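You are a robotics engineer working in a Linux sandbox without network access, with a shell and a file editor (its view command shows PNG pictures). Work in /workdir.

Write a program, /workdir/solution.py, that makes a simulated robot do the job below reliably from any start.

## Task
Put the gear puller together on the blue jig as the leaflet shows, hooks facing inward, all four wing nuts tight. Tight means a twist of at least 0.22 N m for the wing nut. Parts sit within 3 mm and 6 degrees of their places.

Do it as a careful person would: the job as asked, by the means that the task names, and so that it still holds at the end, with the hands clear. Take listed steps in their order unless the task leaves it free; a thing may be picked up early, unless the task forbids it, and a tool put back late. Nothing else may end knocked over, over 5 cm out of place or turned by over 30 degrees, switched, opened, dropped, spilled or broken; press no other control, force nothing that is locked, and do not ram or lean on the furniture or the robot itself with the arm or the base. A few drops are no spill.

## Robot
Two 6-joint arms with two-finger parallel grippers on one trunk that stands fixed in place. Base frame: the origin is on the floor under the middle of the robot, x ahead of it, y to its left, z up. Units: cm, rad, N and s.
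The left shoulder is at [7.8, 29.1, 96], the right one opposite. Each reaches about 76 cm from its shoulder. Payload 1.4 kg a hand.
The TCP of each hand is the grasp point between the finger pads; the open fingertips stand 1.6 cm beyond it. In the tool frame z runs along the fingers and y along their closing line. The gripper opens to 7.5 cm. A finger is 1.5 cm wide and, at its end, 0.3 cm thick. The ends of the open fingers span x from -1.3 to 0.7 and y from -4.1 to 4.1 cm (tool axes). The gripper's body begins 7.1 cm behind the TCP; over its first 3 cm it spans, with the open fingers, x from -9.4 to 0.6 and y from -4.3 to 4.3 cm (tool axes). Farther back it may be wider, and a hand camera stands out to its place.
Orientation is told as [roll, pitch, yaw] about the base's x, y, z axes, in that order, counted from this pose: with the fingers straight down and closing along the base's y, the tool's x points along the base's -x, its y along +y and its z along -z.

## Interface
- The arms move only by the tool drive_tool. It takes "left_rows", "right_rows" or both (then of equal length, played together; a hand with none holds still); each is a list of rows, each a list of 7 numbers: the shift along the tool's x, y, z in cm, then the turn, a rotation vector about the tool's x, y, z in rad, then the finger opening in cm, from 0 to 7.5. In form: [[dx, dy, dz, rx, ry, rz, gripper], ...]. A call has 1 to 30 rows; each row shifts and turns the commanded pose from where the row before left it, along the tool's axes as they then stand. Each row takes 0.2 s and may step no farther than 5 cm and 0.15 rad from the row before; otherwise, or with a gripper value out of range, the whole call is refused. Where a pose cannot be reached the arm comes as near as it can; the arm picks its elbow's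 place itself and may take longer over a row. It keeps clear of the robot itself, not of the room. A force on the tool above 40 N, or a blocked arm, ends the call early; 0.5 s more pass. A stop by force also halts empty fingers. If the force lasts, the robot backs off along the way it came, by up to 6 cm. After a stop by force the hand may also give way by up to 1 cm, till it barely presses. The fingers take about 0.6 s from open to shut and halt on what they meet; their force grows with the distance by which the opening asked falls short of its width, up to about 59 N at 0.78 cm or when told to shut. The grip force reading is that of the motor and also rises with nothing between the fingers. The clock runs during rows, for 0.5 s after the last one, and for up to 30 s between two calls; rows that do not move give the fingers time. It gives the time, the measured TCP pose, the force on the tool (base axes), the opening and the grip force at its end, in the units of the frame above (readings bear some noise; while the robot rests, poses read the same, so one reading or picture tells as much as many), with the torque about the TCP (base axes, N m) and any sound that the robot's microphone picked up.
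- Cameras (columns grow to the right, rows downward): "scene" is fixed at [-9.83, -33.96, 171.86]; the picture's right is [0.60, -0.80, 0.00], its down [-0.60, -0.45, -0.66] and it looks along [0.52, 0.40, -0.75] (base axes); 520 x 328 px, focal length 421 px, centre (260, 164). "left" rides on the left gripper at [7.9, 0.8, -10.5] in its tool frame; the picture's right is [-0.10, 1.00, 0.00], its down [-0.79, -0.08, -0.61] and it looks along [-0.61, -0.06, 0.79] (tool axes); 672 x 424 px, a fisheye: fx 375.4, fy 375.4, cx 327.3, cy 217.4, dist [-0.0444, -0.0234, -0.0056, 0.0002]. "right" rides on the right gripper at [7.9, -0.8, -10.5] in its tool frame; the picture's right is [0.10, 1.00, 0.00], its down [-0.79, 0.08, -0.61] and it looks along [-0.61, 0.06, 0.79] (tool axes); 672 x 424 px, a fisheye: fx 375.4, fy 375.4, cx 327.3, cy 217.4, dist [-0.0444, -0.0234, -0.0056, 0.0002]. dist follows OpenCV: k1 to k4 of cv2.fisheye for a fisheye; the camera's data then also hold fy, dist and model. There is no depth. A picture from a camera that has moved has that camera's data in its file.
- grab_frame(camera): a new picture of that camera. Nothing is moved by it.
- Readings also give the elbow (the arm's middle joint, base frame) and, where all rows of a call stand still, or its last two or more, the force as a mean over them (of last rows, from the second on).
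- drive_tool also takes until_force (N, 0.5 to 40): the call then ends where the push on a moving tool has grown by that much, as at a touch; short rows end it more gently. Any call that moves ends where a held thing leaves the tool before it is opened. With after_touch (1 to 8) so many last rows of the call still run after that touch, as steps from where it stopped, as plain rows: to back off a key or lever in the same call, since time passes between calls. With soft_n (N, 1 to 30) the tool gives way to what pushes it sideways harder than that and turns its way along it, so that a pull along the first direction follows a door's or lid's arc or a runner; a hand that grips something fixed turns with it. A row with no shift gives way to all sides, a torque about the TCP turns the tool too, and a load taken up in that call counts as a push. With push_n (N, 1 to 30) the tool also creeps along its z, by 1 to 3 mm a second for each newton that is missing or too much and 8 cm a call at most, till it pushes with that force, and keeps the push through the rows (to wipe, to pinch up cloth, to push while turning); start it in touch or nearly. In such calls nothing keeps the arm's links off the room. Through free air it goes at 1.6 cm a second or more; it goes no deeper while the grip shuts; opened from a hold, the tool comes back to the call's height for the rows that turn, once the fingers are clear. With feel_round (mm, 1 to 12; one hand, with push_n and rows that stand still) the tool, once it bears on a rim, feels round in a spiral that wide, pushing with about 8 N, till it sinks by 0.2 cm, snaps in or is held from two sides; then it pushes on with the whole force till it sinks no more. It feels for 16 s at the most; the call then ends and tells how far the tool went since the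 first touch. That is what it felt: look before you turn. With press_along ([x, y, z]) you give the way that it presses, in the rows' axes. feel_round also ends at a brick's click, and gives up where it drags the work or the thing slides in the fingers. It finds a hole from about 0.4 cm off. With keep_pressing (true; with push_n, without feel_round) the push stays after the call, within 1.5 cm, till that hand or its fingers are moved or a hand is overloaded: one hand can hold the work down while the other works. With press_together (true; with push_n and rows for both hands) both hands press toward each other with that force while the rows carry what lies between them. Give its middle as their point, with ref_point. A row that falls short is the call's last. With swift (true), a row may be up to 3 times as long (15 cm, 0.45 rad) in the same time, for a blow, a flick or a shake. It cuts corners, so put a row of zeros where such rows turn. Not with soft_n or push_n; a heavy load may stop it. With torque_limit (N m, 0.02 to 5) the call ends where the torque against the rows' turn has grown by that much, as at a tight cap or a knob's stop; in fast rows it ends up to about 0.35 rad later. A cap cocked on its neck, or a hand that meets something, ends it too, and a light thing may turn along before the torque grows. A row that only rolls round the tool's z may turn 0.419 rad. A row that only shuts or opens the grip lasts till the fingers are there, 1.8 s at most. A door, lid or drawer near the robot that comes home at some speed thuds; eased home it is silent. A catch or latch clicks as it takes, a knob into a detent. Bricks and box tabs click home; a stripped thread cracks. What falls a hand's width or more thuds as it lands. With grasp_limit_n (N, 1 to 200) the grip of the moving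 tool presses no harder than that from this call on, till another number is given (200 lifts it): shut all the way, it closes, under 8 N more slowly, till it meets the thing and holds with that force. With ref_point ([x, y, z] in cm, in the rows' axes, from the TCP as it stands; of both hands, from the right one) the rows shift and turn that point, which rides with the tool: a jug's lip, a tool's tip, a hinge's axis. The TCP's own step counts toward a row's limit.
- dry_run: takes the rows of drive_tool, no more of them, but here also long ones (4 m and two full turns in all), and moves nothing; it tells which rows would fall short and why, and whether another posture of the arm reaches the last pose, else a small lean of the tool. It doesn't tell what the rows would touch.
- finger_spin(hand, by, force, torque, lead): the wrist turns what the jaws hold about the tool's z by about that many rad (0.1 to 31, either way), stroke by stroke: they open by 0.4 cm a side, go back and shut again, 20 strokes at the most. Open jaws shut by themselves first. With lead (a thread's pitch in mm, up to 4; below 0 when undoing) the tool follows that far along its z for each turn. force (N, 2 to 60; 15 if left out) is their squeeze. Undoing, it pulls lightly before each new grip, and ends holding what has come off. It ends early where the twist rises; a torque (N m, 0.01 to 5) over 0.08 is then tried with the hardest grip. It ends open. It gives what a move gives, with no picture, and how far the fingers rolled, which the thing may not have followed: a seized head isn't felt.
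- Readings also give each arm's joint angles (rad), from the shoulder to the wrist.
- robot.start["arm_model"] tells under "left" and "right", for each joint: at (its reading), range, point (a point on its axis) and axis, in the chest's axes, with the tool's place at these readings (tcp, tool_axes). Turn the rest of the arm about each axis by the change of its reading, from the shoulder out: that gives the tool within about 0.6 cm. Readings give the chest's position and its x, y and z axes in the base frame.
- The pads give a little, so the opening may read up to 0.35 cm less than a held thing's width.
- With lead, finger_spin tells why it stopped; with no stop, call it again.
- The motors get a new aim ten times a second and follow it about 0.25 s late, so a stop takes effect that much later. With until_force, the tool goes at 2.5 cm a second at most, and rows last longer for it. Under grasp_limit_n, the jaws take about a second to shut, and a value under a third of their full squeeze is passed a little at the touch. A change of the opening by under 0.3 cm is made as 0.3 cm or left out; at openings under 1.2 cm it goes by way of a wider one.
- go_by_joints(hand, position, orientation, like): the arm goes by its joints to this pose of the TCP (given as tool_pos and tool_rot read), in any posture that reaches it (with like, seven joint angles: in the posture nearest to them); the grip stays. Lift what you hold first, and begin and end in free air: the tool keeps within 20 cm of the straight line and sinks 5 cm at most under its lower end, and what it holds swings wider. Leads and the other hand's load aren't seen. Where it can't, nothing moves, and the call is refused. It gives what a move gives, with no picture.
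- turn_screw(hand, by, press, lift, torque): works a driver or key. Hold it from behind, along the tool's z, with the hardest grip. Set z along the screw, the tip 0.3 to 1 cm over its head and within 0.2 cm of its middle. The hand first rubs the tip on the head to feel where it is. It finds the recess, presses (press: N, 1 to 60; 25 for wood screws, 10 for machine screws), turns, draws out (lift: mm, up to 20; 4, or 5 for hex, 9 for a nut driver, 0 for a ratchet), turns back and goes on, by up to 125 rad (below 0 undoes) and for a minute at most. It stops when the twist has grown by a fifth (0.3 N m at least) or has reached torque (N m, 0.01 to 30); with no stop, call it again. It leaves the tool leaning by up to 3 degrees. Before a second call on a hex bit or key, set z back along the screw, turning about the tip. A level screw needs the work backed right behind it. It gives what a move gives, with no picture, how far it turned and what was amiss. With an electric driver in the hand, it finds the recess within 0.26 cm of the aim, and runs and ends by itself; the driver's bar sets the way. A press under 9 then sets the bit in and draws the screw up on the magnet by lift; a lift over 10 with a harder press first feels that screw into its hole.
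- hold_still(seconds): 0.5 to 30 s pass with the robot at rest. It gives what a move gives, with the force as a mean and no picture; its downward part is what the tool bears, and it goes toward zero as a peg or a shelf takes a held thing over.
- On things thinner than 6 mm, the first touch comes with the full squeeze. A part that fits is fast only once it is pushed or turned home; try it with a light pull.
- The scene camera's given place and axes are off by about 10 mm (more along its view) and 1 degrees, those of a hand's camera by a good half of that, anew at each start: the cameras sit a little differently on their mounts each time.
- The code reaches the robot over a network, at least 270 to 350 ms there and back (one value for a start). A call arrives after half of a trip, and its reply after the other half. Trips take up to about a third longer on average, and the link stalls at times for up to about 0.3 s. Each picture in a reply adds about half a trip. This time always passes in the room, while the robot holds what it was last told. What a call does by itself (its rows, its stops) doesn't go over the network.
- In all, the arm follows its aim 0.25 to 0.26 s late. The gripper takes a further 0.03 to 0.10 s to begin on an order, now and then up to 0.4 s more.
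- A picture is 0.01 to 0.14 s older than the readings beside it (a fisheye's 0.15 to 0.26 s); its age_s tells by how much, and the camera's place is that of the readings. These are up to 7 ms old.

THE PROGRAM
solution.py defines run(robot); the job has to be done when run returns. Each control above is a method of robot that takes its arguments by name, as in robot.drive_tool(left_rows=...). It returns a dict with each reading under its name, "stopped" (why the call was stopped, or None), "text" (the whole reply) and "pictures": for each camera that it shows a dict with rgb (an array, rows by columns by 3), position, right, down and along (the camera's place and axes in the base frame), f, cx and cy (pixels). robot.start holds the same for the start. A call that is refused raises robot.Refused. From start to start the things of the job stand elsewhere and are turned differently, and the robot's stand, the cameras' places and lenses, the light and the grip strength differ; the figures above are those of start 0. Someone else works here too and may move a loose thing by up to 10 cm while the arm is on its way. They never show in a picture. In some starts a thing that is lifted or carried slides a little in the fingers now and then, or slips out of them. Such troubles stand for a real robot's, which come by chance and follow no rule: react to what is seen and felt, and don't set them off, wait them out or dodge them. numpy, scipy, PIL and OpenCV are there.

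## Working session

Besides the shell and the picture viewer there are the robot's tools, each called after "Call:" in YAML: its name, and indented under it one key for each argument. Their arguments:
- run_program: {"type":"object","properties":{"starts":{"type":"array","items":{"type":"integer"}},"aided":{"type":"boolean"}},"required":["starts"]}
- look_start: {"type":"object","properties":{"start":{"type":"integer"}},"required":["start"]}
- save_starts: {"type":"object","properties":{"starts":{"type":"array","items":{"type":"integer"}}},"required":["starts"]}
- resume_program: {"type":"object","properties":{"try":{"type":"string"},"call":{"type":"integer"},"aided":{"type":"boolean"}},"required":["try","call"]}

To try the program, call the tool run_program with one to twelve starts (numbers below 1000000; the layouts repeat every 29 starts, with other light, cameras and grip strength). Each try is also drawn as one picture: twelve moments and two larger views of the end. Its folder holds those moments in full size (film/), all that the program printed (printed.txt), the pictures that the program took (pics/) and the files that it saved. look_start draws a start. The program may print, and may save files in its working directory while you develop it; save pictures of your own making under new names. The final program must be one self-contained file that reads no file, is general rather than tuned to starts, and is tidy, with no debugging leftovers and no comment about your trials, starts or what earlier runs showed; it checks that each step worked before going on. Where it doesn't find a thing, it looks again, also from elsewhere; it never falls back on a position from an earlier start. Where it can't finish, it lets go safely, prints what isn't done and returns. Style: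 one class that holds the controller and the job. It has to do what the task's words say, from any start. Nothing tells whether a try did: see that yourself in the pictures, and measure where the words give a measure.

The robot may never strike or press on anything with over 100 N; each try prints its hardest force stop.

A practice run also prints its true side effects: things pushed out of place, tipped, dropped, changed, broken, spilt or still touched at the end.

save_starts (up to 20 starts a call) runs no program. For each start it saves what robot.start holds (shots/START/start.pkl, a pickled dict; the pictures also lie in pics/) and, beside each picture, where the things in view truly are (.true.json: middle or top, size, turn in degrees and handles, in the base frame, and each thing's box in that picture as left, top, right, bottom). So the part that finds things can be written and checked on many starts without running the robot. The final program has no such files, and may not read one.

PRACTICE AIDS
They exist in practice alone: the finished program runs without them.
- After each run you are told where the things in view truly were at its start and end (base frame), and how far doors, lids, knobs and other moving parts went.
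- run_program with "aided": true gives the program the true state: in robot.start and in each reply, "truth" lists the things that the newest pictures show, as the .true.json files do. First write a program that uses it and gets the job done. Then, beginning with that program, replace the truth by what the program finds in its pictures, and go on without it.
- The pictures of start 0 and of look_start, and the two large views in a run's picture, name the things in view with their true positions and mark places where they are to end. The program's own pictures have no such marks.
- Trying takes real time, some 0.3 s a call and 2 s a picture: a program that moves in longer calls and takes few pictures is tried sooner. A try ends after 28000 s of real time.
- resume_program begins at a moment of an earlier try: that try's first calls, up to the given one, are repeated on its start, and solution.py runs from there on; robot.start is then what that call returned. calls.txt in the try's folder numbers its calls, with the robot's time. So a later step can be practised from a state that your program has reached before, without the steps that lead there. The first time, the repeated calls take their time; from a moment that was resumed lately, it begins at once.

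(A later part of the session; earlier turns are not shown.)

```bash
cd /workdir; grep -v -E 'identify|review| jig |slot|refit' runs/040_start153/log.txt | awk '$1>=290 && $1<=800' | cut -c1-200
```

```text
299 === move link link left True 3.11 [38.6, 13.1, 74.0] 40.00 2.40 547.70
307 reach [  0.8   0.6  -1.0 | -0.2   0.2   0.4]
308 shut 2.40 2.29 59.60
310 held link 0.93 [  0.6   0.2   0.6 |  0.0   0.1  -0.1] 2.29
314 held link 0.88 [  0.0   0.1  -0.1 | -0.1   0.0   0.3] 2.29
317 aimed [ -0.1   2.5  36.9 |  0.5   0.2   0.7]
318 tap [ -3.5   2.7  21.2 |  0.3   1.5   0.4]
319 sunk [ -1.4  -0.0  -0.1 |  0.4   0.8  -0.2]
322 seat link 0.89 [ -0.2  -0.1   0.3 | -0.3  -0.1   0.2] else (0.61, array([-0.04, -0.01,  0.09, -0.02,  0.01,  0.  ]))
322 verdict 0.89 [ -0.2  -0.1   0.3 | -0.3  -0.1   0.2]
322 === move link link right True 3.77 [65.0, -12.6, 75.7] 45.29 2.40 593.10
331 reach [ -0.1   0.6  -1.5 |  0.8  -0.2   0.2]
332 shut 2.40 2.31 58.80
334 held link 0.88 [ -0.3   0.0   0.4 |  0.3   0.1   0.8] 2.31
338 held link 0.92 [ -0.5   0.0   0.1 |  0.2  -0.0  -0.1] 2.31
341 aimed [ -1.2   1.7  36.3 | -0.3  -0.4  -0.2]
342 tap [ -2.5  -6.4  10.2 | -2.4   0.8  -0.3]
343 shaken [ -4.5  -4.7  10.5 | -2.8   0.4   0.6]
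344 tap [  1.8   1.1  30.3 | -0.9  -1.1  -0.0]
345 shaken [  1.9   1.1  30.6 | -1.0  -1.2   0.3]
346 tap [ -4.8  -5.2  12.8 | -2.6   1.0  -0.1]
347 shaken [ -3.7  -5.5  11.2 | -2.9   0.6   0.5]
350 held link 0.90 [ -0.3   0.0   0.1 | -0.0   0.3  -0.1] 2.31
351 aimed [ -0.9   0.0  36.8 | -0.9   0.1  -0.4]
352 tap [ -5.4  -2.2  16.4 | -2.2   1.0   0.1]
353 sunk [ -3.0   0.4  -0.9 | -1.0   0.3  -0.2]
356 seat link 0.91 [ -0.2   0.1   0.4 |  0.1  -0.2  -0.5] else (0.56, array([ 0.07,  0.04,  0.16,  0.11,  0.05, -0.01]))
356 verdict 0.91 [ -0.2   0.1   0.4 |  0.1  -0.2  -0.5]
356 === move yoke yoke left True 1.32 [38.8, 26.5, 75.7] 9.98 1.31 658.20
366 reach [  1.2   0.3   1.0 |  0.2  -0.2  -0.2]
367 shut 1.31 1.39 58.50
369 held yoke 0.75 [  0.4   1.6   0.4 |  0.3  -0.4  -0.5] 1.39
373 held yoke 0.73 [ -0.0   0.1  -0.0 | -0.1   0.0  -0.0] 1.36
376 aimed [ -0.4   1.8  32.5 | -0.4   0.6   0.4]
377 tap [  1.3  -2.7  30.2 | -1.3   0.3  -0.3]
378 shaken [ -1.9  -1.1  23.2 | -0.5   1.4  -0.9]
379 sunk [ -0.1   1.7   1.9 | -0.5   1.0  -0.6]
382 seat yoke 0.76 [ -0.5  -0.5   0.7 | -0.1   0.3  -0.5] else (0.75, array([-0.05, -0.05,  0.08, -0.  ,  0.01, -0.01]))
382 verdict 0.76 [ -0.5  -0.5   0.7 | -0.1   0.3  -0.5]
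382 === move jaw jaw left False 36.49 [69.7, 44.0, 75.9] 40.24 1.95 709.90
391 reach [  0.0   1.1   1.5 | -0.0  -0.1  -0.0]
392 shut 1.95 2.27 59.00
393 !! trouble a jaw was missed
396 === move jaw jaw left False 36.11 [69.9, 43.8, 75.8] 45.76 2.59 733.70
401 reach [  0.1  -0.7  -1.1 | -0.1  -0.0   0.2]
402 shut 2.59 2.53 59.00
404 held jaw 0.77 [ -0.0   1.3  -0.0 | 11.1  -0.5   1.0] 2.53
414 === move jaw jaw left True 18.04 [51.6, 54.5, 75.5] 45.00 0.85 763.00
423 reach [ -4.4  -3.5  -1.9 | -0.6   0.3  -0.4]
424 shut 0.85 0.00 42.50
425 !! trouble a jaw was missed
434 === move jaw jaw left False 25.16 [51.2, 51.0, 75.5] 20.00 1.75 797.00
442 reach [  2.8   2.1   2.6 |  0.0   0.2  -0.1]
443 shut 1.75 1.76 59.20
445 held jaw 0.80 [  0.5  -0.4  -1.1 | -0.2  -0.3  -0.2] 1.76
452 === move jaw jaw left True 20.60 [50.9, 53.2, 75.5] 45.00 0.85 827.60
460 reach [ -2.4  -1.7  -2.0 |  0.2  -0.1   0.2]
461 shut 0.85 0.81 59.20
463 held jaw 0.61 [ -4.1  -3.4 -26.9 |-11.3   6.1   2.2] 0.79
467 held jaw 0.77 [  5.4  -0.8  -2.4 | -1.3  -0.7  -2.6] 0.79
470 aimed [ -1.0   0.3  31.6 | -0.8  -0.5  -1.2]
471 tap [ -4.7  -2.5  14.3 | -2.7  -0.4   0.2]
472 sunk [ -6.9  -2.2   1.9 | -3.8  -0.6   1.3]
475 seat jaw 0.26 [  0.1  -0.5   0.6 | -0.1  -0.8  -1.0] else (0.86, array([ 0.01, -0.03,  0.17, -0.07,  0.09, -0.05]))
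475 verdict 0.86 [  0.1  -0.3   1.7 | -4.0   5.4  -3.1]
475 !! trouble a jaw is not on its seat
483 seat jaw 0.63 [  0.7  -0.1   1.3 | -1.2   2.7   0.5] else (0.82, array([ 0.01,  0.  ,  0.18, -0.07,  0.09, -0.06]))
483 verdict 0.82 [  0.1   0.0   1.8 | -4.1   5.0  -3.3]
483 seat jaw 0.63 [  0.7  -0.1   1.3 | -1.2   2.7   0.5] else (0.82, array([ 0.01,  0.  ,  0.18, -0.07,  0.09, -0.06]))
483 === move jaw jaw left True 23.87 [64.3, 15.1, 77.5] 40.47 0.85 879.50
492 reach [ -1.4  -0.0   0.1 |  0.1  -0.6   0.0]
493 shut 0.85 0.00 40.30
494 !! trouble a jaw was missed
502 === move jaw jaw right True 27.82 [64.5, 15.0, 77.4] 50.47 0.85 908.70
514 reach [ -0.4  -0.2   1.1 |  0.0  -0.2  -0.2]
515 shut 0.85 0.70 59.40
517 held jaw 0.76 [  9.8  -4.6 -18.2 | -9.1   5.1  -3.8] 0.73
517 !! trouble a jaw sits wrongly in the fingers
528 === move jaw jaw left True 29.39 [41.4, 25.0, 74.6] 40.00 0.85 957.70
539 reach [ -4.1  -2.8  -1.6 |  0.2  -0.5  -0.1]
540 shut 0.85 0.00 44.00
541 !! trouble a jaw was missed
549 !! trouble no jaw is at hand
585 === move jaw jaw left True 32.84 [41.2, 26.2, 74.6] 40.00 0.85 1056.60
593 reach [ -2.6   1.6  -1.8 | -0.9  -0.1   0.0]
594 shut 0.85 0.00 43.00
595 !! trouble a jaw was missed
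603 !! trouble no jaw is at hand
639 === move jaw jaw left True 36.03 [40.8, 26.6, 74.6] 40.00 0.85 1154.40
645 reach [ -2.8  -0.9  -2.2 |  0.4  -0.0   0.2]
646 shut 0.85 0.40 59.20
647 !! trouble a jaw was missed
655 !! trouble no jaw is at hand
691 === move jaw jaw left True 38.21 [40.4, 26.4, 74.6] 40.00 0.85 1257.20
701 reach [ -2.8  -2.1  -2.6 |  0.8  -1.0   0.1]
702 shut 0.85 0.00 43.80
703 !! trouble a jaw was missed
717 === move jaw jaw left True 41.98 [40.4, 26.6, 74.6] 40.00 0.85 1320.60
723 reach [ -1.9  -1.2  -2.5 |  0.5  -0.0   0.4]
724 shut 0.85 0.00 45.70
725 !! trouble a jaw was missed
733 !! trouble no jaw is at hand
769 === move jaw jaw left False 43.14 [40.2, 26.5, 74.6] 5.00 1.75 1411.00
775 reach [  0.5  -0.0  -0.0 | -0.1   0.1  -0.1]
776 shut 1.75 1.76 58.90
778 held jaw 0.73 [  0.8   1.4   2.8 |  0.8   0.2  -0.7] 1.76
787 === move jaw jaw left False 43.22 [38.7, 27.5, 74.6] 5.00 1.75 1456.50
795 reach [  1.4   0.1   2.5 | -0.4  -0.7   0.1]
796 shut 1.75 1.76 59.30
798 held jaw 0.85 [ -0.3   0.9  -1.2 | -0.5  -1.7  -0.2] 1.76
```

```bash
cd /workdir; cat src/f_plan.py src/g_job.py
```

```text
    # ------------------------------------------------------------ planning

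    def strain(self, arm, tools, bent=0.08):
        """What it costs an arm to stand with its tool at poses; infinite where it can't with its elbow so far bent."""
        joints = postures(arm, tools, 0.08)
        tilt = np.arcsin(np.clip(-tools[..., 2, 0], -1, 1))
        cost = (4 * (tilt - 0.1) ** 2 + 0.1 * joints[..., 5] ** 2 + 5 * np.maximum(joints[..., 0] - 1, 0)
                + np.interp(joints[..., 2] - TAUT, (0.08, 0.2, 0.33, 0.53, 1.7, 2.2), (12, 5, 1, 0, 0, 5)))
        if np.any(close := np.isfinite(cost) & (tools[..., 0, 3] < 38)):
            resting, pressing = (body_gap(arm, joints[close] + (0, press, 0, 0, 0, 0)) for press in (0, 0.045))
            cost[close] += np.where(resting < 0.1, np.nan, np.interp(np.minimum(resting, pressing), (-1, 0.1, 1.3), (20, 5, 0)))
        for tool in (tool for other, tool in self.setbacks if other is arm):
            near = np.linalg.norm(tools[..., :3, 3] - tool[:3, 3], axis=-1) < 4
            cost += 2.5 * (near & (np.sum(tools[..., :3, :3] * tool[:3, :3], (-1, -2)) > 2.9))
        return np.where(np.isnan(cost) | (tools[..., 2, 2] > -0.55) | (joints[..., 2] < TAUT + bent), np.inf, cost)

    def crowding(self, tools, widths, openings, cloud):
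        """What the want of room costs the hand at poses, while its fingers move between widths and openings."""
        _, first, back = np.unique(np.c_[tools.reshape(-1, 16), widths].round(3) + 0, axis=0, return_index=True, return_inverse=True)
        tools, widths, openings = tools[first], widths[first], openings[first]
        points = hand_points(tools, openings)
        surfaces = self.box_gap(points, HAND[:, 3]) + 0.03
        cost = np.where(surfaces < 0, np.inf, 2 * np.maximum(1.2 - self.box_gap(points[:, HAND[:, 3] > 0], HAND[HAND[:, 3] > 0, 3]), 0))
        cloud = cloud[cloud[:, 2] > points[surfaces >= 0, :, 2].min(initial=100) - 0.5]
        apart = cKDTree(thin(tools[:, :3, 3], 1.5)).query(cloud)[0]
        cloud = np.vstack([np.zeros(3), cloud[apart < 4.5], thin(cloud[(apart >= 4.5) & (apart < 17)], 0.6)])
        for k in np.array_split(np.flatnonzero(surfaces >= 0), len(tools) // 50 + 1):
            room = hand_gap((cloud - tools[k, None, :3, 3]) @ tools[k, :3, :3], widths[k, None], openings[k, None]).min(1, initial=1)
            cost[k] += np.where(room < 0.02, np.inf, 6 * np.maximum(0.45 - room, 0))
        return cost[back.ravel()]

    def hold_costs(self, part, poses, lift, spare, bent=0.08):
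        """For each pose of a part, each arm and each grip: what it costs to hold it there and straight above, and to open by spare."""
        grips = grips_of(part.kind)
        tools = np.array(poses)[:, None] @ grips.tools
        costs = np.stack([np.maximum(self.strain(arm, tools, bent), self.strain(arm, frame(Z * lift) @ tools, bent)) for arm in self.arms], 1)
        which, k = np.nonzero(np.isfinite(costs).any(1))
        if len(k):
            costs[which, :, k] += self.crowding(tools[which, k], grips.widths[k], (grips.widths + spare)[k], self.surroundings([part]))[:, None]
        return costs

    def turning(self, nut, seat, rise):
        """A nut's poses on its bolt, clockwise in steps; for each, each arm and each grip, the cost and how many steps are free."""
        poses = [self.jig.pose @ seat.pose @ level(0, 0, rise, -NOTCH * k) for k in range(round(2 * np.pi / NOTCH))]
        costs = self.hold_costs(nut, poses, OVER_WINGS, 1.3, 0.22) + np.where(grips_of('nut').widths < 1, np.inf, 0)
        ahead = np.array([np.roll(costs, -k, 0) for k in range(13)])
        free = np.cumprod(np.isfinite(ahead), 0)
        return poses, np.where(free[0], np.where(free, ahead, 0).sum(0) / np.maximum(free.sum(0), 1), np.inf), free.sum(0) - 1

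    def seat_goals(self, part, seat):
        """The poses in which a part may be let go on its seat, and their costs for each arm and grip."""
        if part.kind == 'nut':
            poses, costs, free = self.turning(part, seat, seat.drop)
            goals = [Item(pose=frame(-Z * seat.drop) @ pose, seat=seat, short=seat.drop) for pose in poses]
            return goals, np.where(free < 3, np.inf, costs + 0.6 * np.maximum(10 - free, 0))
        shorts = (0.3, 0.5, 0.7) if part.kind == 'washer' else (0, 0.25)
        goals = [Item(pose=self.jig.pose @ seat.pose @ alike, seat=seat, short=short) for short in shorts for alike in KINDS[part.kind].alike]
        costs = self.hold_costs(part, [frame(Z * goal.short) @ goal.pose for goal in goals], seat.drop + 0.6, 0.7)
        edge_on = np.interp(-grips_of('washer').tools[:, 2, 0], (0.43, 0.5, 0.58, 0.8), (0, 1.5, 9, 16)) if part.kind == 'washer' else 0
        return goals, costs + edge_on + np.array([2 * (goal.short - shorts[0]) for goal in goals])[:, None, None]

    def rests(self, part, axes):
        """Free, level places on the table and boards for a part turned so, and what their tightness costs."""
        free = self.top & (ndimage.maximum_filter(self.heights, 3) == ndimage.minimum_filter(self.heights, 3))
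        free &= ~inside(self.jig.pose, np.add(JIG_SIZE, 1))
        free[cell_of(self.surroundings([part] + self.fixtures))] = False
        room = ndimage.distance_transform_edt(free) * CELL
        points = (thin(part.shape.cloud, 0.7) - KINDS[part.kind].middle) @ axes.T
        places = CELLS[::6, ::6][room[::6, ::6] > 1.5]
        room = room[cell_of(places[:, None] + points[:, :2])].min(1)
        places, room = places[room > 1.1], room[room > 1.1]
        poses = np.tile(frame(axes=axes) @ frame(np.negative(KINDS[part.kind].middle)), (len(places), 1, 1))
        poses[:, :2, 3] += places
        poses[:, 2, 3] = self.heights[cell_of(places)] - (part.shape.cloud @ axes[2]).min()
        return poses, 0.6 * np.maximum(4 - room, 0)

    def rest_goals(self, part, leans, before, after=None):
        """The best free places for a part, given the costs of each arm and grip on the way there and on from there."""
        grips, ranked = grips_of(part.kind), []
        period = 2 * np.pi / max(len([alike for alike in KINDS[part.kind].alike if alike[2, 2] > 0]), 1)
        for lean, price in leans:
            k = np.flatnonzero(over_ground(part.kind, lean) & np.isfinite(before if after is None else np.minimum(before, after)).any(0))
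            for yaw in np.arange(0, period if abs(lean[2, 2]) > 0.999 else 2 * np.pi, np.pi / 6) if len(k) else ():
                poses, tight = self.rests(part, turn(Z * yaw) @ lean)
                for pose, cost in zip(poses, tight + price):
                    ranked.append((cost, pose, k))
        ranked = [ranked[k] for k in self.chance.permutation(len(ranked))[:700]]
        for number, (cost, pose, k) in enumerate(ranked):
            strain = np.array([self.strain(arm, pose @ grips.tools[k]) for arm in self.arms])
            onward = 0 if after is None else min((0.5 * strain + after[:, k]).min(), 40)
            ranked[number] = (cost + (before[:, k] + 0.5 * strain).min() + onward, cost, pose)
        ranked = sorted((entry for entry in ranked if np.isfinite(entry[0])), key=lambda entry: entry[0])[:6]
        goals = [Item(pose=pose, seat=None) for _, _, pose in ranked]
        if not goals:
            return [], np.full((0, *before.shape), np.inf)
        costs = 0.5 * self.hold_costs(part, [goal.pose for goal in goals], 2, 1.0)
        onward = 0 if after is None else np.minimum((costs + after).min((1, 2)), 40)
        return goals, costs + (onward + np.array([cost for _, cost, _ in ranked]))[:, None, None]

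    def best_move(self, part, before, goals, costs):
        total, grips = before + costs, grips_of(part.kind)
        if not np.isfinite(total).any():
            return Item(cost=np.inf)
        goal, arm, k = np.unravel_index(total.argmin(), total.shape)
        return Item(part=part, arm=self.arms[arm], tool=grips.tools[k], width=grips.widths[k], cost=total.min(), arrived=False, **vars(goals[goal]))

    def plan(self, part, goals, costs, direct=True):
        """The next move of a part on its way to one of the goals: there, or to a place where it is gripped anew."""
        kind, grips = KINDS[part.kind], grips_of(part.kind)
        before = grips.costs + 0.5 * self.hold_costs(part, [part.pose], 2, 1.2)[0]
        moves = [self.best_move(part, before, goals, costs) if direct else Item(cost=np.inf)]
        if moves[0].cost > DETOUR + 3 and np.isfinite(before).any():
            rest = max(kind.rests, key=lambda rest: rest[2] @ part.pose[2, :3])
            after = grips.costs + costs.min(0)
            if kind.topple and rest is not STANDING:
                leans = [(turn(unit(rotvec(rest)) * kind.topple * share), 4 * share) for share in (0.3, 0.65, 1)]
                moves.append(self.best_move(part, before, *self.rest_goals(part, leans, before)))
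                lying = np.where(over_ground(part.kind, rest), grips.costs, np.full((2, 1), np.inf))
                after = lying + self.rest_goals(part, leans, lying)[1].min(0, initial=np.inf)
            if len(moves) < 2 or np.isinf(moves[1].cost):
                moves.append(self.best_move(part, before, *self.rest_goals(part, [(rest, 0)], before, after)))
            moves[-1].cost += DETOUR
        return min(moves, key=lambda move: move.cost)

    def in_the_way(self, seats, margin):
        """The loose parts that lie over or near seats."""
        tree = cKDTree(np.vstack([carry(self.jig.pose @ seat.pose, KINDS[seat.kind].shape.cloud)[:, :2] for seat in seats]))
        return [part for part in self.parts if part.seat is None and tree.query(carry(part.pose, part.shape.cloud)[:, :2])[0].min() < margin]

    def suits(self, part, seat):
        """Whether a part is free to go on a seat: a jaw has to lie on the right side for it."""
        return part.seat is None and part.kind == seat.kind and (part.kind != 'jaw' or part.pose[2, 2] * seat.pose[2, 2] > 0)

    def aside(self, part):
        seat = next(seat for seat in self.seats + [None] if seat is None or seat.part is None and self.suits(part, seat))
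        if seat is None:
            raise Failed('a jaw lies on its wrong side')
        return self.plan(part, *self.seat_goals(part, seat), direct=False)

    def next_move(self, seat):
        """The next move toward filling a seat: what lies in the way is cleared first."""
        for part in self.parts:
            if part.seat is None:
                self.lay(part)
        blocking = self.in_the_way([seat], 1.0)
        for part in sorted(self.in_the_way([other for other in self.seats if other.part is None], 1.6), key=lambda part: -KINDS[part.kind].mass):
            if (part.kind != seat.kind or part in blocking[1:]) and np.isfinite((move := self.aside(part)).cost):
                return move
        parts = [part for part in blocking if self.suits(part, seat)] or [part for part in self.parts if self.suits(part, seat)]
        if not parts:
            raise Failed(f'no {seat.kind} is at hand')
        goals, costs = self.seat_goals(parts[0], seat)
        moves = []
        for part in sorted(parts, key=lambda part: np.linalg.norm(part.pose[:3, 3] - goals[0].pose[:3, 3]) + 30 * (part.pose[2, 2] < 0.5)):
            if not moves or min(move.cost for move in moves) > 3:
                moves.append(self.plan(part, goals, costs))
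        best = min(moves, key=lambda move: move.cost)
        if np.isfinite(best.cost) and np.isfinite(costs).any():
            return best
        places = np.array([part.pose[:3, 3] for part in parts] + [goals[0].pose[:3, 3]])
        for other in self.parts:
            if other.seat is None and other not in parts and cKDTree(places).query(carry(other.pose, other.shape.cloud))[0].min() < 6:
                if np.isfinite((move := self.aside(other)).cost):
                    return move
        raise Failed(f'no way was found to bring a {seat.kind} to its place')

    # ------------------------------------------------------------ taking

    def relocate(self, view, part, least=0.45):
        """Fits a lying part to a close view, starting from where it is thought to be."""
        lean = 0.01 + 0.2 * part.sway
        turns = {'washer': (0,), 'bolt': (0, -0.35, 0.35)}.get(part.kind, np.arange(-1, 2) * 0.5 / part.shape.radius)
        fit = refit([view], part.shape, part.pose, middle_of(part), np.array([0.3, 0.3, 0.04 + 0.03 * part.shape.radius, lean, lean, 0.15]),
                    self.others(view, part), 36, turns)
        self.note('refit', part.kind, fit.match, gap(part.pose, fit.pose))
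        if fit.match < least:
            raise Failed(f'a {part.kind} is not where it was')
        part.pose = fit.pose

    def held_fit(self, view, part):
        """Finds how a part sits in the fingers."""
        whole, pads = Item(**{**vars(view), 'usable': view.whole}), view.tool @ frame(Z)
        fingers = fingers_in(view)
        spread, swing = np.array([0.15, 0.05, 0.15, 0.03, 0.08, 0.06]), 0.5 / part.shape.radius
        fit = settle([whole], part.shape, view.tool @ part.grip, pads, spread, fingers)
        if fit.match < 0.6 or part.kind == 'bolt':
            droop = unit(pads[:3, :3].T @ np.cross(Z, carry(view.tool @ part.grip, KINDS[part.kind].middle) - pads[:3, 3]))
            turns = [Y * 0, Y * swing, -Y * swing] + [droop * angle for angle in (0.07, 0.13, 0.19) if part.shape.radius > 5]
            for way, spin in product(turns, (0, -0.35, 0.35) if part.kind == 'bolt' else (0,)):
                start = pads @ frame(axes=turn(way)) @ frame(-Z) @ part.grip @ level(0, 0, 0, spin)
                for shift in slide(whole, part.shape, start, 24, fingers):
                    shift = frame(shift[:3, 3] - view.tool[:3, 1] * (view.tool[:3, 1] @ shift[:3, 3]))
                    other = settle([whole], part.shape, shift @ start, shift @ pads, spread, fingers, (4, 3, 3, 2.5, 2.5))
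                    fit = other if other.match > fit.match + 0.03 else fit
        self.note('held', part.kind, fit.match, gap(part.grip, inverse(view.tool) @ fit.pose), self.opening(view.arm))
        if fit.match < 0.4:
            raise Failed(f'a {part.kind} sits wrongly in the fingers')
        if fit.match > min(0.6, part.clarity - 0.1):
            part.grip, part.clarity = inverse(view.tool) @ fit.pose, fit.match

    def touch_down(self, arm, pose):
        """Brings the tool just over a pose where it or its load meets the ground, and lowers it with the shoulder till it bears."""
        joints, shoulder = solve(arm, pose, 0.0), np.eye(6)[1]
        if joints is None:
            raise Failed('a pose is out of reach')
        step = shoulder * 0.35 / jacobian(arm, joints)[2, 1]
        self.line(arm, tool_at(arm, joints + step), pace=1.0, learn=False)
        self.reach(arm, tool_at(arm, joints + step), 0.12, 0.25)
        stance = self.stance(arm)
        stance = stance + step * (pose[2, 3] - 0.1 - tool_at(arm, stance)[2, 3]) / 0.35
        down = self.bearing(arm, stance, pose[:3, 3], 2) + shoulder * self.friction(arm, stance)
        self.drive(arm, [down + step * share for share in (1.5, 1, 0.5, 0, 0)])

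    def gape(self, part, tool, width):
        """The opening with which the fingers go round a part: a wide one where there is room."""
        room = hand_gap(carry(inverse(tool), self.surroundings([part])), width, width + 1.8).min()
        return width + (1.8 if room > 0.3 else 1.2)

    def shut(self, arm, part, width, force):
        """Shuts the fingers on a part and checks its width."""
        self.set_grip(arm, 0, force)
        part.grip, part.width, part.clarity, arm.held = inverse(self.tool(arm)) @ part.pose, self.opening(arm), 0, part
        self.note('shut', width, part.width, self.now[arm.name + '_finger_force'])
        if not -0.42 < part.width - width < 0.25:
            arm.held = None
            self.set_grip(arm, max(width, part.width) + 1)
            raise Failed(f'a {part.kind} was missed')

    def take(self, move):
        """Looks at a part from close by and picks it up.  Returns False if it lies otherwise than the move was planned for."""
        part, arm = move.part, move.arm
        planned = part.pose @ move.tool
        self.hover(arm, [frame(Z * rise) @ planned @ frame(-Z * back) for rise, back in ((1, 4.5), (0, 4.5), (3, 2), (2, 0))],
                   self.gape(part, planned, move.width))
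        self.relocate(self.look(arm), part)
        pose = part.pose @ move.tool
        if np.linalg.norm((pose - planned)[:2, 3]) > 0.8 or np.abs(gap(planned, pose)[3:]).max() > 0.12:
            return False
        before = pose @ frame(-2.5 * Z)
        before = frame(2 * Z) @ pose if solve(arm, before, 0.03) is None else before
        self.line(arm, before)
        self.reach(arm, before, 0.15, 0.4, tries=2)
        if self.box_gap(hand_points(planned, move.width + 1)[HAND[:, 3] == 0]) < 0.2:
            self.touch_down(arm, pose)
        else:
            self.line(arm, pose)
            self.reach(arm, pose, 0.12, 0.12, tries=5)
        self.note('reach', gap(pose, self.tool(arm)))
        if np.abs(carry(self.tool(arm), Z) - carry(pose, Z)).max() > 0.55:
            raise Failed(f'the fingers did not get round a {part.kind}')
        self.shut(arm, part, move.width, 200)
        part.grip = inverse(move.tool @ nudge(gap(pose, self.tool(arm)) * (1, 0, 1, 0, 1, 0)))
        self.lift(arm, 4, pace=0.8)
        self.held_fit(self.look(arm), part)
        return True
```

```bash
cd /workdir; cat src/h_place.py src/j_main.py
```

```text
    # ------------------------------------------------------------ placing

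    def miss(self, arm, goal):
        """How far the held part is from a pose: shift and turn in the base's axes."""
        pose = self.tool(arm) @ arm.held.grip
        return np.r_[pose[:3, 3] - goal[:3, 3], rotvec(pose[:3, :3] @ goal[:3, :3].T)]

    def bearing(self, arm, joints, point, push):
        """The aim at which a point on the tool bears down with a force, but for friction."""
        return self.slack(arm, joints) - jacobian(arm, joints, point)[2] * push / 100 / STIFFNESS

    def tap(self, arm, pose, push=3.0, lift=0.25):
        """Lifts the held part a little, aims it with the wrist and lowers it onto a pose with the shoulder."""
        stance, shoulder, used = self.stance(arm), np.eye(6)[1], [1, 3, 4, 5]
        slope = jacobian(arm, stance, pose[:3, 3])
        step = np.zeros(6)
        step[used] = np.linalg.solve(slope[[0, 1, 2, 5]][:, used], -self.miss(arm, pose)[[0, 1, 2, 5]])
        friction, rest = self.friction(arm, stance), self.slack(arm, stance + step)
        pull = friction * np.clip(step / 0.002, -1, 1) * (0, 0, 0, 1, 1, 1)
        raised = rest + shoulder * (lift / slope[2, 1] - friction[1])
        down = self.bearing(arm, stance + step, pose[:3, 3], push) + shoulder * friction[1]
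        self.drive(arm, [raised - step * (1 - shoulder)] * 2 + [raised + pull] * 2
                   + [(rest + shoulder * friction[1] + down + pull) / 2, down, down])

    def shake(self, arm, count, width=0.02):
        """Offsets of the aim that circle the wrist just beyond its friction, and end in the middle."""
        angles = np.arange(count) * np.pi / 3
        ways = np.c_[np.zeros((count, 3)), np.cos(angles), np.sin(angles), np.sin(0.75 * angles)]
        return np.vstack([ways * (arm.friction + width), np.zeros(6)])

    def drag(self, move, goal):
        """Sets the held bolt or washer down aslant beside its goal, drags it till its low edge catches, and levels it."""
        arm, part, rows = move.arm, move.part, 12
        bolt, cloud, forward_way = part.kind == 'bolt', self.surroundings(), forward_of(self.tool(arm))
        options = []
        for way in [goal[:3, :3] @ unit(np.r_[corner, 0]) for corner in hexagon(1)] if bolt else [spin[:3, :3] @ forward_way for spin in spins(4)]:
            pose = frame(goal[:3, 3] + Z * move.seat.drop + 0.22 * way, turn(np.cross(Z, way) * (-0.14 if bolt else 0.2)) @ goal[:3, :3])
            tool = pose @ inverse(part.grip)
            if self.clearance(tool, cloud, part.width, part.width) > 0.1:
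                options.append((self.strain(arm, tool[None])[0] - abs(way @ forward_way) + self.chance.normal(0, 0.3), way, pose, tool))
        cost, way, pose, tool = min(options, key=lambda option: option[0], default=[np.inf] * 4)
        if cost > 7:
            return
        self.line(arm, frame(0.45 * Z) @ tool)
        self.reach(arm, frame(0.4 * Z) @ tool, 0.12, 0.2, 0.02, 2, part.grip[:3, 3])
        self.tap(arm, pose)
        self.note('aslant', self.miss(arm, goal))
        stance = self.stance(arm)
        slope = jacobian(arm, stance, pose[:3, 3])
        step = np.linalg.solve(slope, np.r_[-0.4 * way, 0, 0, 0])
        shares = np.minimum(np.arange(1, rows + 2) / (rows - 2), 1)
        self.press_through(arm, [stance + step * share for share in shares], [-2.5 * way * share - 5 * Z for share in shares], slope)
        self.note('dragged', self.miss(arm, goal))
        here, stops = self.tool(arm) @ part.grip, []
        for k in range(1, rows + 2):
            share, spin = min(k / 6, 1), 0.1 * np.sin((k - 5) * np.pi / 3.5) * (bolt and 5 < k <= rows)
            axes = turn(Z * spin) @ turn(rotvec(goal[:3, :3] @ here[:3, :3].T) * share) @ here[:3, :3]
            stops.append(solve(arm, frame(here[:3, 3] - Z * 0.2 * share, axes) @ inverse(part.grip), 0.0))
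        if all(stop is not None for stop in stops):
            self.press_through(arm, stops, [-1.5 * way * (k < 5) - 4 * Z for k in range(rows + 1)], slope)
        self.note('levelled', self.miss(arm, goal))

    def press_through(self, arm, stops, forces, slope):
        """Pulls the joints through stances, shaking gently and pressing with forces at the point whose slope is given."""
        ways = np.clip((np.array(stops) - [self.stance(arm), *stops[:-1]]) / 0.0005, -1, 1)
        ways[:, 1] = 1
        aims = [self.slack(arm, stop) + self.friction(arm, stop) * way + slope[:3].T @ force / 100 / STIFFNESS
                for stop, way, force in zip(stops, ways, forces)]
        self.drive(arm, aims + 0.7 * self.shake(arm, len(stops) - 1, 0))

    def sink(self, arm, depth, push=4.0, width=0.015):
        """Slides the held part straight down, shaking it so that it doesn't jam."""
        tool, stance = self.tool(arm), self.stance(arm)
        count = int(np.clip(depth / 0.25, 6, 18))
        stops = [solve(arm, frame(-Z * depth * min((k + 1) / (count - 2), 1)) @ tool, 0.0) for k in range(count + 1)]
        if any(stop is None for stop in stops):
            raise Failed('a pose is out of reach')
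        point = (tool @ arm.held.grip)[:3, 3]
        pull = self.friction(arm, stance) * np.sign(stops[-1] - stance) * (0, 1, 1, 0, 0, 0)
        self.drive(arm, [self.bearing(arm, stop, point, push) + pull for stop in stops] + self.shake(arm, count, width))

    def suit_grip(self, move):
        """Picks the way round and the height to let go at that suit the part as it sits in the fingers."""
        arm, part, drop, cloud = move.arm, move.part, move.seat.drop, self.surroundings()
        shorts = [drop] if part.kind == 'nut' else np.arange(move.short, min(drop - 0.3, 0.75) + 0.01, 0.1)
        for grip in sorted((part.grip @ alike for alike in KINDS[part.kind].alike), key=lambda grip: -np.trace((move.tool @ grip)[:3, :3])):
            tool = move.pose @ inverse(grip)
            if tool[2, 2] < -0.5 and all(solve(arm, frame(Z * rise) @ tool, 0.04) is not None for rise in (shorts[0], drop + 0.8)):
                for short in shorts:
                    if self.clearance(frame(Z * short) @ tool, cloud, move.width, move.width + 0.7) > -0.1:
                        part.grip, move.short, move.tool = grip, short, inverse(grip)
                        return
        raise Failed(f'a {part.kind} sits wrongly in the fingers')

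    def line_up(self, move):
        """Brings the held part just over where it first touches, going by a view of it and the jig together; gives its goal."""
        arm, part, drop = move.arm, move.part, move.seat.drop
        self.line(arm, frame(Z * (drop + 0.8)) @ move.pose @ inverse(part.grip))
        view = self.look(arm)
        self.held_fit(view, part)
        self.suit_grip(move)
        goal = self.register(view) @ move.pose
        self.reach(arm, frame(Z * (drop + 0.35)) @ goal @ inverse(part.grip), 0.15, 0.2, 0.017, 3, part.grip[:3, 3])
        self.note('aimed', self.miss(arm, goal))
        return goal

    def entered(self, move, goal):
        """Whether the held part has sunk in below where it first touches."""
        miss = self.miss(move.arm, goal)
        return miss[2] < move.seat.drop - 0.35 and np.linalg.norm(miss[:2]) < 0.6

    def slide_home(self, move, goal):
        """Slides a part that has entered down to where it is let go; a long one may bear a little early, with one end."""
        long, rise = move.seat.drop > 1.5, self.miss(move.arm, goal)[2]
        low = move.short if long else min(move.short, 0.4)
        for _ in range(4):
            if rise < low + 0.2:
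                break
            self.sink(move.arm, rise - low)
            self.note('sunk', self.miss(move.arm, goal))
            before, rise = rise, self.miss(move.arm, goal)[2]
            if before - rise < 0.1 and rise < move.short + 0.7:
                break
        if long:
            return rise < move.short + 0.7
        return rise < move.short + 0.35 and self.seated([self.look(move.arm)], move.part, move.seat, max(rise, move.short))

    def insert(self, move):
        """Finds the hole by tapping, shaking and dragging, and slides the held part home."""
        arm = move.arm
        for attempt, farther in enumerate(FARTHER):
            goal = self.line_up(move)
            for again in range(1 if move.part.kind in ('bolt', 'washer') else 3):
                scatter = np.r_[self.chance.normal(0, min(0.02 * (attempt + again), 0.1), 2), 0]
                aim = frame(scatter + forward_of(self.tool(arm)) * farther / (1 + again)) @ goal
                self.tap(arm, frame(Z * move.seat.drop) @ aim)
                self.note('tap', self.miss(arm, goal))
                if not self.entered(move, goal):
                    self.drive(arm, arm.aim + self.shake(arm, 9))
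                    self.note('shaken', self.miss(arm, goal))
                if not self.entered(move, goal) and move.part.kind in ('bolt', 'washer'):
                    self.drag(move, aim)
                if self.entered(move, goal):
                    if self.slide_home(move, goal):
                        return
                    break
            self.lift(arm, max(move.seat.drop + 0.5 - self.miss(arm, goal)[2], 0.3), pace=0.6, learn=False)
        raise Failed(f'a {move.part.kind} would not go into its place')

    def release(self, arm, opening, lift=3.0):
        part, arm.held = arm.held, None
        part.pose = self.tool(arm) @ part.grip
        self.set_grip(arm, opening)
        self.lift(arm, lift, learn=False)

    def seat_fit(self, views, part, seat, short=0.0):
        """The best fit of a part on its seat, or a little short of it, unless one where it hangs higher is clearly better."""
        home, others = self.jig.pose @ seat.pose, self.others(views[0], part)
        start = frame(Z * short) @ home
        best = settle(views, part.shape, start, start, np.array([0.04, 0.04, 0.06 + 0.3 * short, 0.02, 0.02, 0.02]), others, (4, 3, 3, 2.5))
        starts = [frame(Z * rise) @ home for rise in np.arange(0.3, seat.drop + 0.25, 0.3)]
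        if part.kind == 'washer':
            starts += [home @ frame(Z * (seat.drop - 0.2), turn((*axis, 0))) for axis in [*ring(0.45, corners=6), *ring(0.85, corners=8)]]
        fits = [settle(views, part.shape, start, start, np.array([0.1, 0.1, 0.15, 0.08, 0.08, 0.03]), others, (4, 3, 3, 2.5)) for start in starts]
        self.note('seat', part.kind, best.match, gap(home, best.pose), 'else', *[(round(fit.match, 2), gap(home, fit.pose).round(2)) for fit in [max(fits, key=lambda fit: fit.match)]])
        best = max(best, *fits, key=lambda fit: fit.match + 0.07 * (fit is best))
        if part.kind == 'washer':
            face = carry(best.pose, np.c_[ring(0.85), np.full(28, 0.22)])
            yellow = yellowness(np.vstack([sample(colours(view), pixels_of(view, face)) for view in views]))
            best.match *= np.mean(yellow > 0.2) > 0.3
        return best

    def seated(self, views, part, seat, short=0.0):
        """Whether views show a part down on its seat, or no more than a little short of it."""
        for view in views:
            self.register(view)
        if part.kind == 'nut':
            return self.nut_fit(views, part, seat).match > 0.45
        fit, home = self.seat_fit(views, part, seat, short), self.jig.pose @ seat.pose
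        rise = fit.pose[2, 3] - home[2, 3]
        self.note('verdict', fit.match, gap(home, fit.pose))
        off = likeness(part.kind, fit.pose, frame(Z * np.clip(rise, 0, short)) @ home)
        return fit.match > 0.5 and rise < 0.74 * seat.drop and off < 0.3 + 0.01 * part.shape.radius

    def book(self, part, seat):
        """Notes that a part is on its seat.  Those that sit snugly serve from now on as landmarks."""
        part.seat, seat.part = seat, part
        if part.kind != 'nut':
            part.pose = self.jig.pose @ seat.pose
            points = carry(part.pose, part.shape.cloud)
            np.maximum.at(self.heights, cell_of(points), points[:, 2])
        if part.kind not in ('nut', 'jaw'):
            self.landmark = solid(*self.landmark.prisms, *[placed(piece, seat.pose) for piece in part.shape.prisms])

    def mount(self, move):
        """Puts the held part on its seat."""
        arm, part = move.arm, move.part
        self.suit_grip(move)
        self.hover(arm, [frame(Z * (move.seat.drop + rise)) @ move.pose @ inverse(part.grip) for rise in (3, 2, 1.2)])
        move.arrived = True
        if part.kind == 'nut':
            return self.start_nut(move)
        self.insert(move)
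        self.release(arm, part.width + 0.85)
        if not self.seated([self.look(arm)], part, move.seat):
            raise Failed(f'a {part.kind} is not on its seat')
        self.book(part, move.seat)

    def laying(self, part, pose):
        """The tool's pose that lays a held part down; higher where the fingers reach below the part."""
        tool = pose @ inverse(part.grip)
        return frame(Z * np.clip(0.05 - self.box_gap(hand_points(tool, part.width + 1), HAND[:, 3]), 0, 2)) @ tool

    def set_down(self, arm, pose):
        """Lays the held part down, and lets go once it bears on the ground."""
        part, tool = arm.held, self.laying(arm.held, pose)
        self.hover(arm, [frame(Z * rise) @ tool for rise in (3, 1.5)])
        self.touch_down(arm, tool)
        self.release(arm, part.width + 1.2, 4)
        self.lay(part, 3)

    def confirm(self, part):
        """Checks that a part lies as it was laid down, and else looks for it."""
        with suppress(Failed):
            if not KINDS[part.kind].topple:
                part.sway = KINDS[part.kind].sway * (part.kind == 'yoke')
                return self.relocate(self.look(self.active), part)
        self.seek(part, [middle_of(part)])

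    def put_aside(self, arm):
        """Lays the held part down on the nearest free place that the arm reaches with it."""
        part, options = arm.held, []
        here, cloud = self.tool(arm) @ part.grip, self.surroundings()
        for yaw in np.arange(-3, 4) * 0.4:
            poses, tight = self.rests(part, turn(Z * yaw) @ here[:3, :3])
            costs = tight + self.strain(arm, poses @ inverse(part.grip)) + 0.1 * np.linalg.norm(poses[:, :3, 3] - here[:3, 3], axis=1)
            options += [(cost, pose) for cost, pose in zip(costs, poses) if np.isfinite(cost)]
        for _, pose in sorted(options, key=lambda option: option[0])[:200]:
            if self.clearance(frame(0.6 * Z) @ self.laying(part, pose), cloud, part.width, part.width + 1.2) > 0.25:
                return self.set_down(arm, pose)
        raise Failed('no free place was found')

    # ------------------------------------------------------------ the job

    def free_hand(self):
        """Empties the working hand safely and lifts it clear.  Returns whether it laid a part down."""
        arm, laid = self.active, False
        for _ in range(3):
            if arm.held is not None and arm.held.seat is None and self.opening(arm) > 0.1:
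                arm.held.width = self.opening(arm)
                with suppress(Failed):
                    self.lift(arm, max(PLATE + 8 - self.tool(arm)[2, 3], 1), pace=0.8)
                    self.put_aside(arm)
                    laid = True
        arm.held = None
        with suppress(Failed):
            self.set_grip(arm, np.clip(self.opening(arm) + 0.8, 1.5, 7.5))
            self.lift(arm, max(PLATE + 9 - self.tool(arm)[2, 3], 0.5))
        return laid

    def recover(self, part, seat=None):
        """After a mishap, frees the hand and finds the part again; first of all on its seat, if it may be there."""
        if self.free_hand():
            return self.confirm(part)
        places = [np.r_[carry(self.tool(self.active), Z)[:2], PLATE], middle_of(part)]
        near = np.linalg.norm(places[0] - places[1]) < 10
        with suppress(Failed):
            if seat is None and near and len(self.setbacks) < 6:
                return self.relocate(self.look(self.active), part, 0.62)
        if seat is not None:
            part.seat = seat.part = None
            views = self.inspect((self.jig.pose @ seat.pose)[:3, 3])
            if views and self.seated(views, part, seat):
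                return self.book(part, seat)
            if views and part.kind != 'nut' and (fit := self.seat_fit(views, part, seat)).match > 0.55:
                part.pose, part.sway = fit.pose, KINDS[part.kind].sway
                return
        self.seek(part, places[:1] if near else places)

    def advance(self, seat):
        """Makes the next move toward filling a seat."""
        move = self.next_move(seat)
        arm, part, start = move.arm, move.part, move.part.pose
        self.note('=== move', seat.kind, part.kind, move.arm.name, bool(move.seat), move.cost, part.pose[:3, 3].round(1).tolist(),
                  np.degrees(np.arcsin(-(part.pose @ move.tool)[2, 0])), move.width, self.now['time_s'])
        try:
            if not self.take(move):
                return
            if move.seat:
                return self.mount(move)
            self.set_down(arm, move.pose)
            self.confirm(part)
        except Failed as trouble:
            self.note('!! trouble', trouble)
            self.setbacks += [(arm, start @ move.tool), (arm, move.pose @ move.tool)]
            self.recover(part, move.seat if move.arrived else None)

    def fish(self, part):
        """Lifts a part out of a tight place with any grip that fits, and lays it down as it hangs."""
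        for _ in range(3):
            move = self.best_move(part, grips_of(part.kind).costs.clip(0, 12), [Item()], self.hold_costs(part, [part.pose], 2, 1.2))
            if np.isinf(move.cost):
                return
            self.note('=== fish', part.kind, move.arm.name, move.cost, move.width)
            self.setbacks.append((move.arm, part.pose @ move.tool))
            with suppress(Failed):
                self.take(move)
            if self.free_hand():
                return

    def unstick(self, seat, count):
        """When no move is found: looks closely at a part that is stuck and fishes it out, or every third time finds all loose parts anew."""
        stuck = [part for part in self.parts if self.suits(part, seat)] + self.in_the_way([seat], 4)
        if count % 3 == 0 or not stuck:
            self.parts = [part for part in self.parts if part.seat is not None]
            return self.search()
        part = stuck[self.chance.integers(len(stuck))]
        if count > 1:
            self.fish(part)
        self.seek(part, [middle_of(part)])

    def fill(self, seat):
        """Works till a seat has its part, and a nut is tight."""
        self.setbacks, stalls, begun = [], 0, self.now['time_s']
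        while self.now['time_s'] < begun + 1500:
            try:
                if seat.part is None:
                    self.advance(seat)
                elif seat.kind == 'nut' and not seat.tight:
                    self.tighten(seat.part)
                else:
                    return
            except Failed as trouble:
                self.note('!! trouble', trouble)
                if seat.part is not None:
                    self.setbacks.append((self.active, self.tool(self.active)))
                    self.recover(seat.part, seat)
                elif (stalls := stalls + 1) < 12:
                    self.unstick(seat, stalls)
                else:
                    raise
        raise Failed(f'a {seat.kind} could not be put in its place')

    def work(self):
        try:
            self.get_ready()
            for seat in self.seats:
                self.fill(seat)
        except Failed as trouble:
            undone = [seat.kind for seat in self.seats if seat.part is None or seat.kind == 'nut' and not seat.tight]
            print(f'Not finished, because {trouble}. Still to be fitted: {", ".join(undone)}.')
            if self.active:
                self.free_hand()
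        with suppress(Failed):
            self.park(self.active)
```

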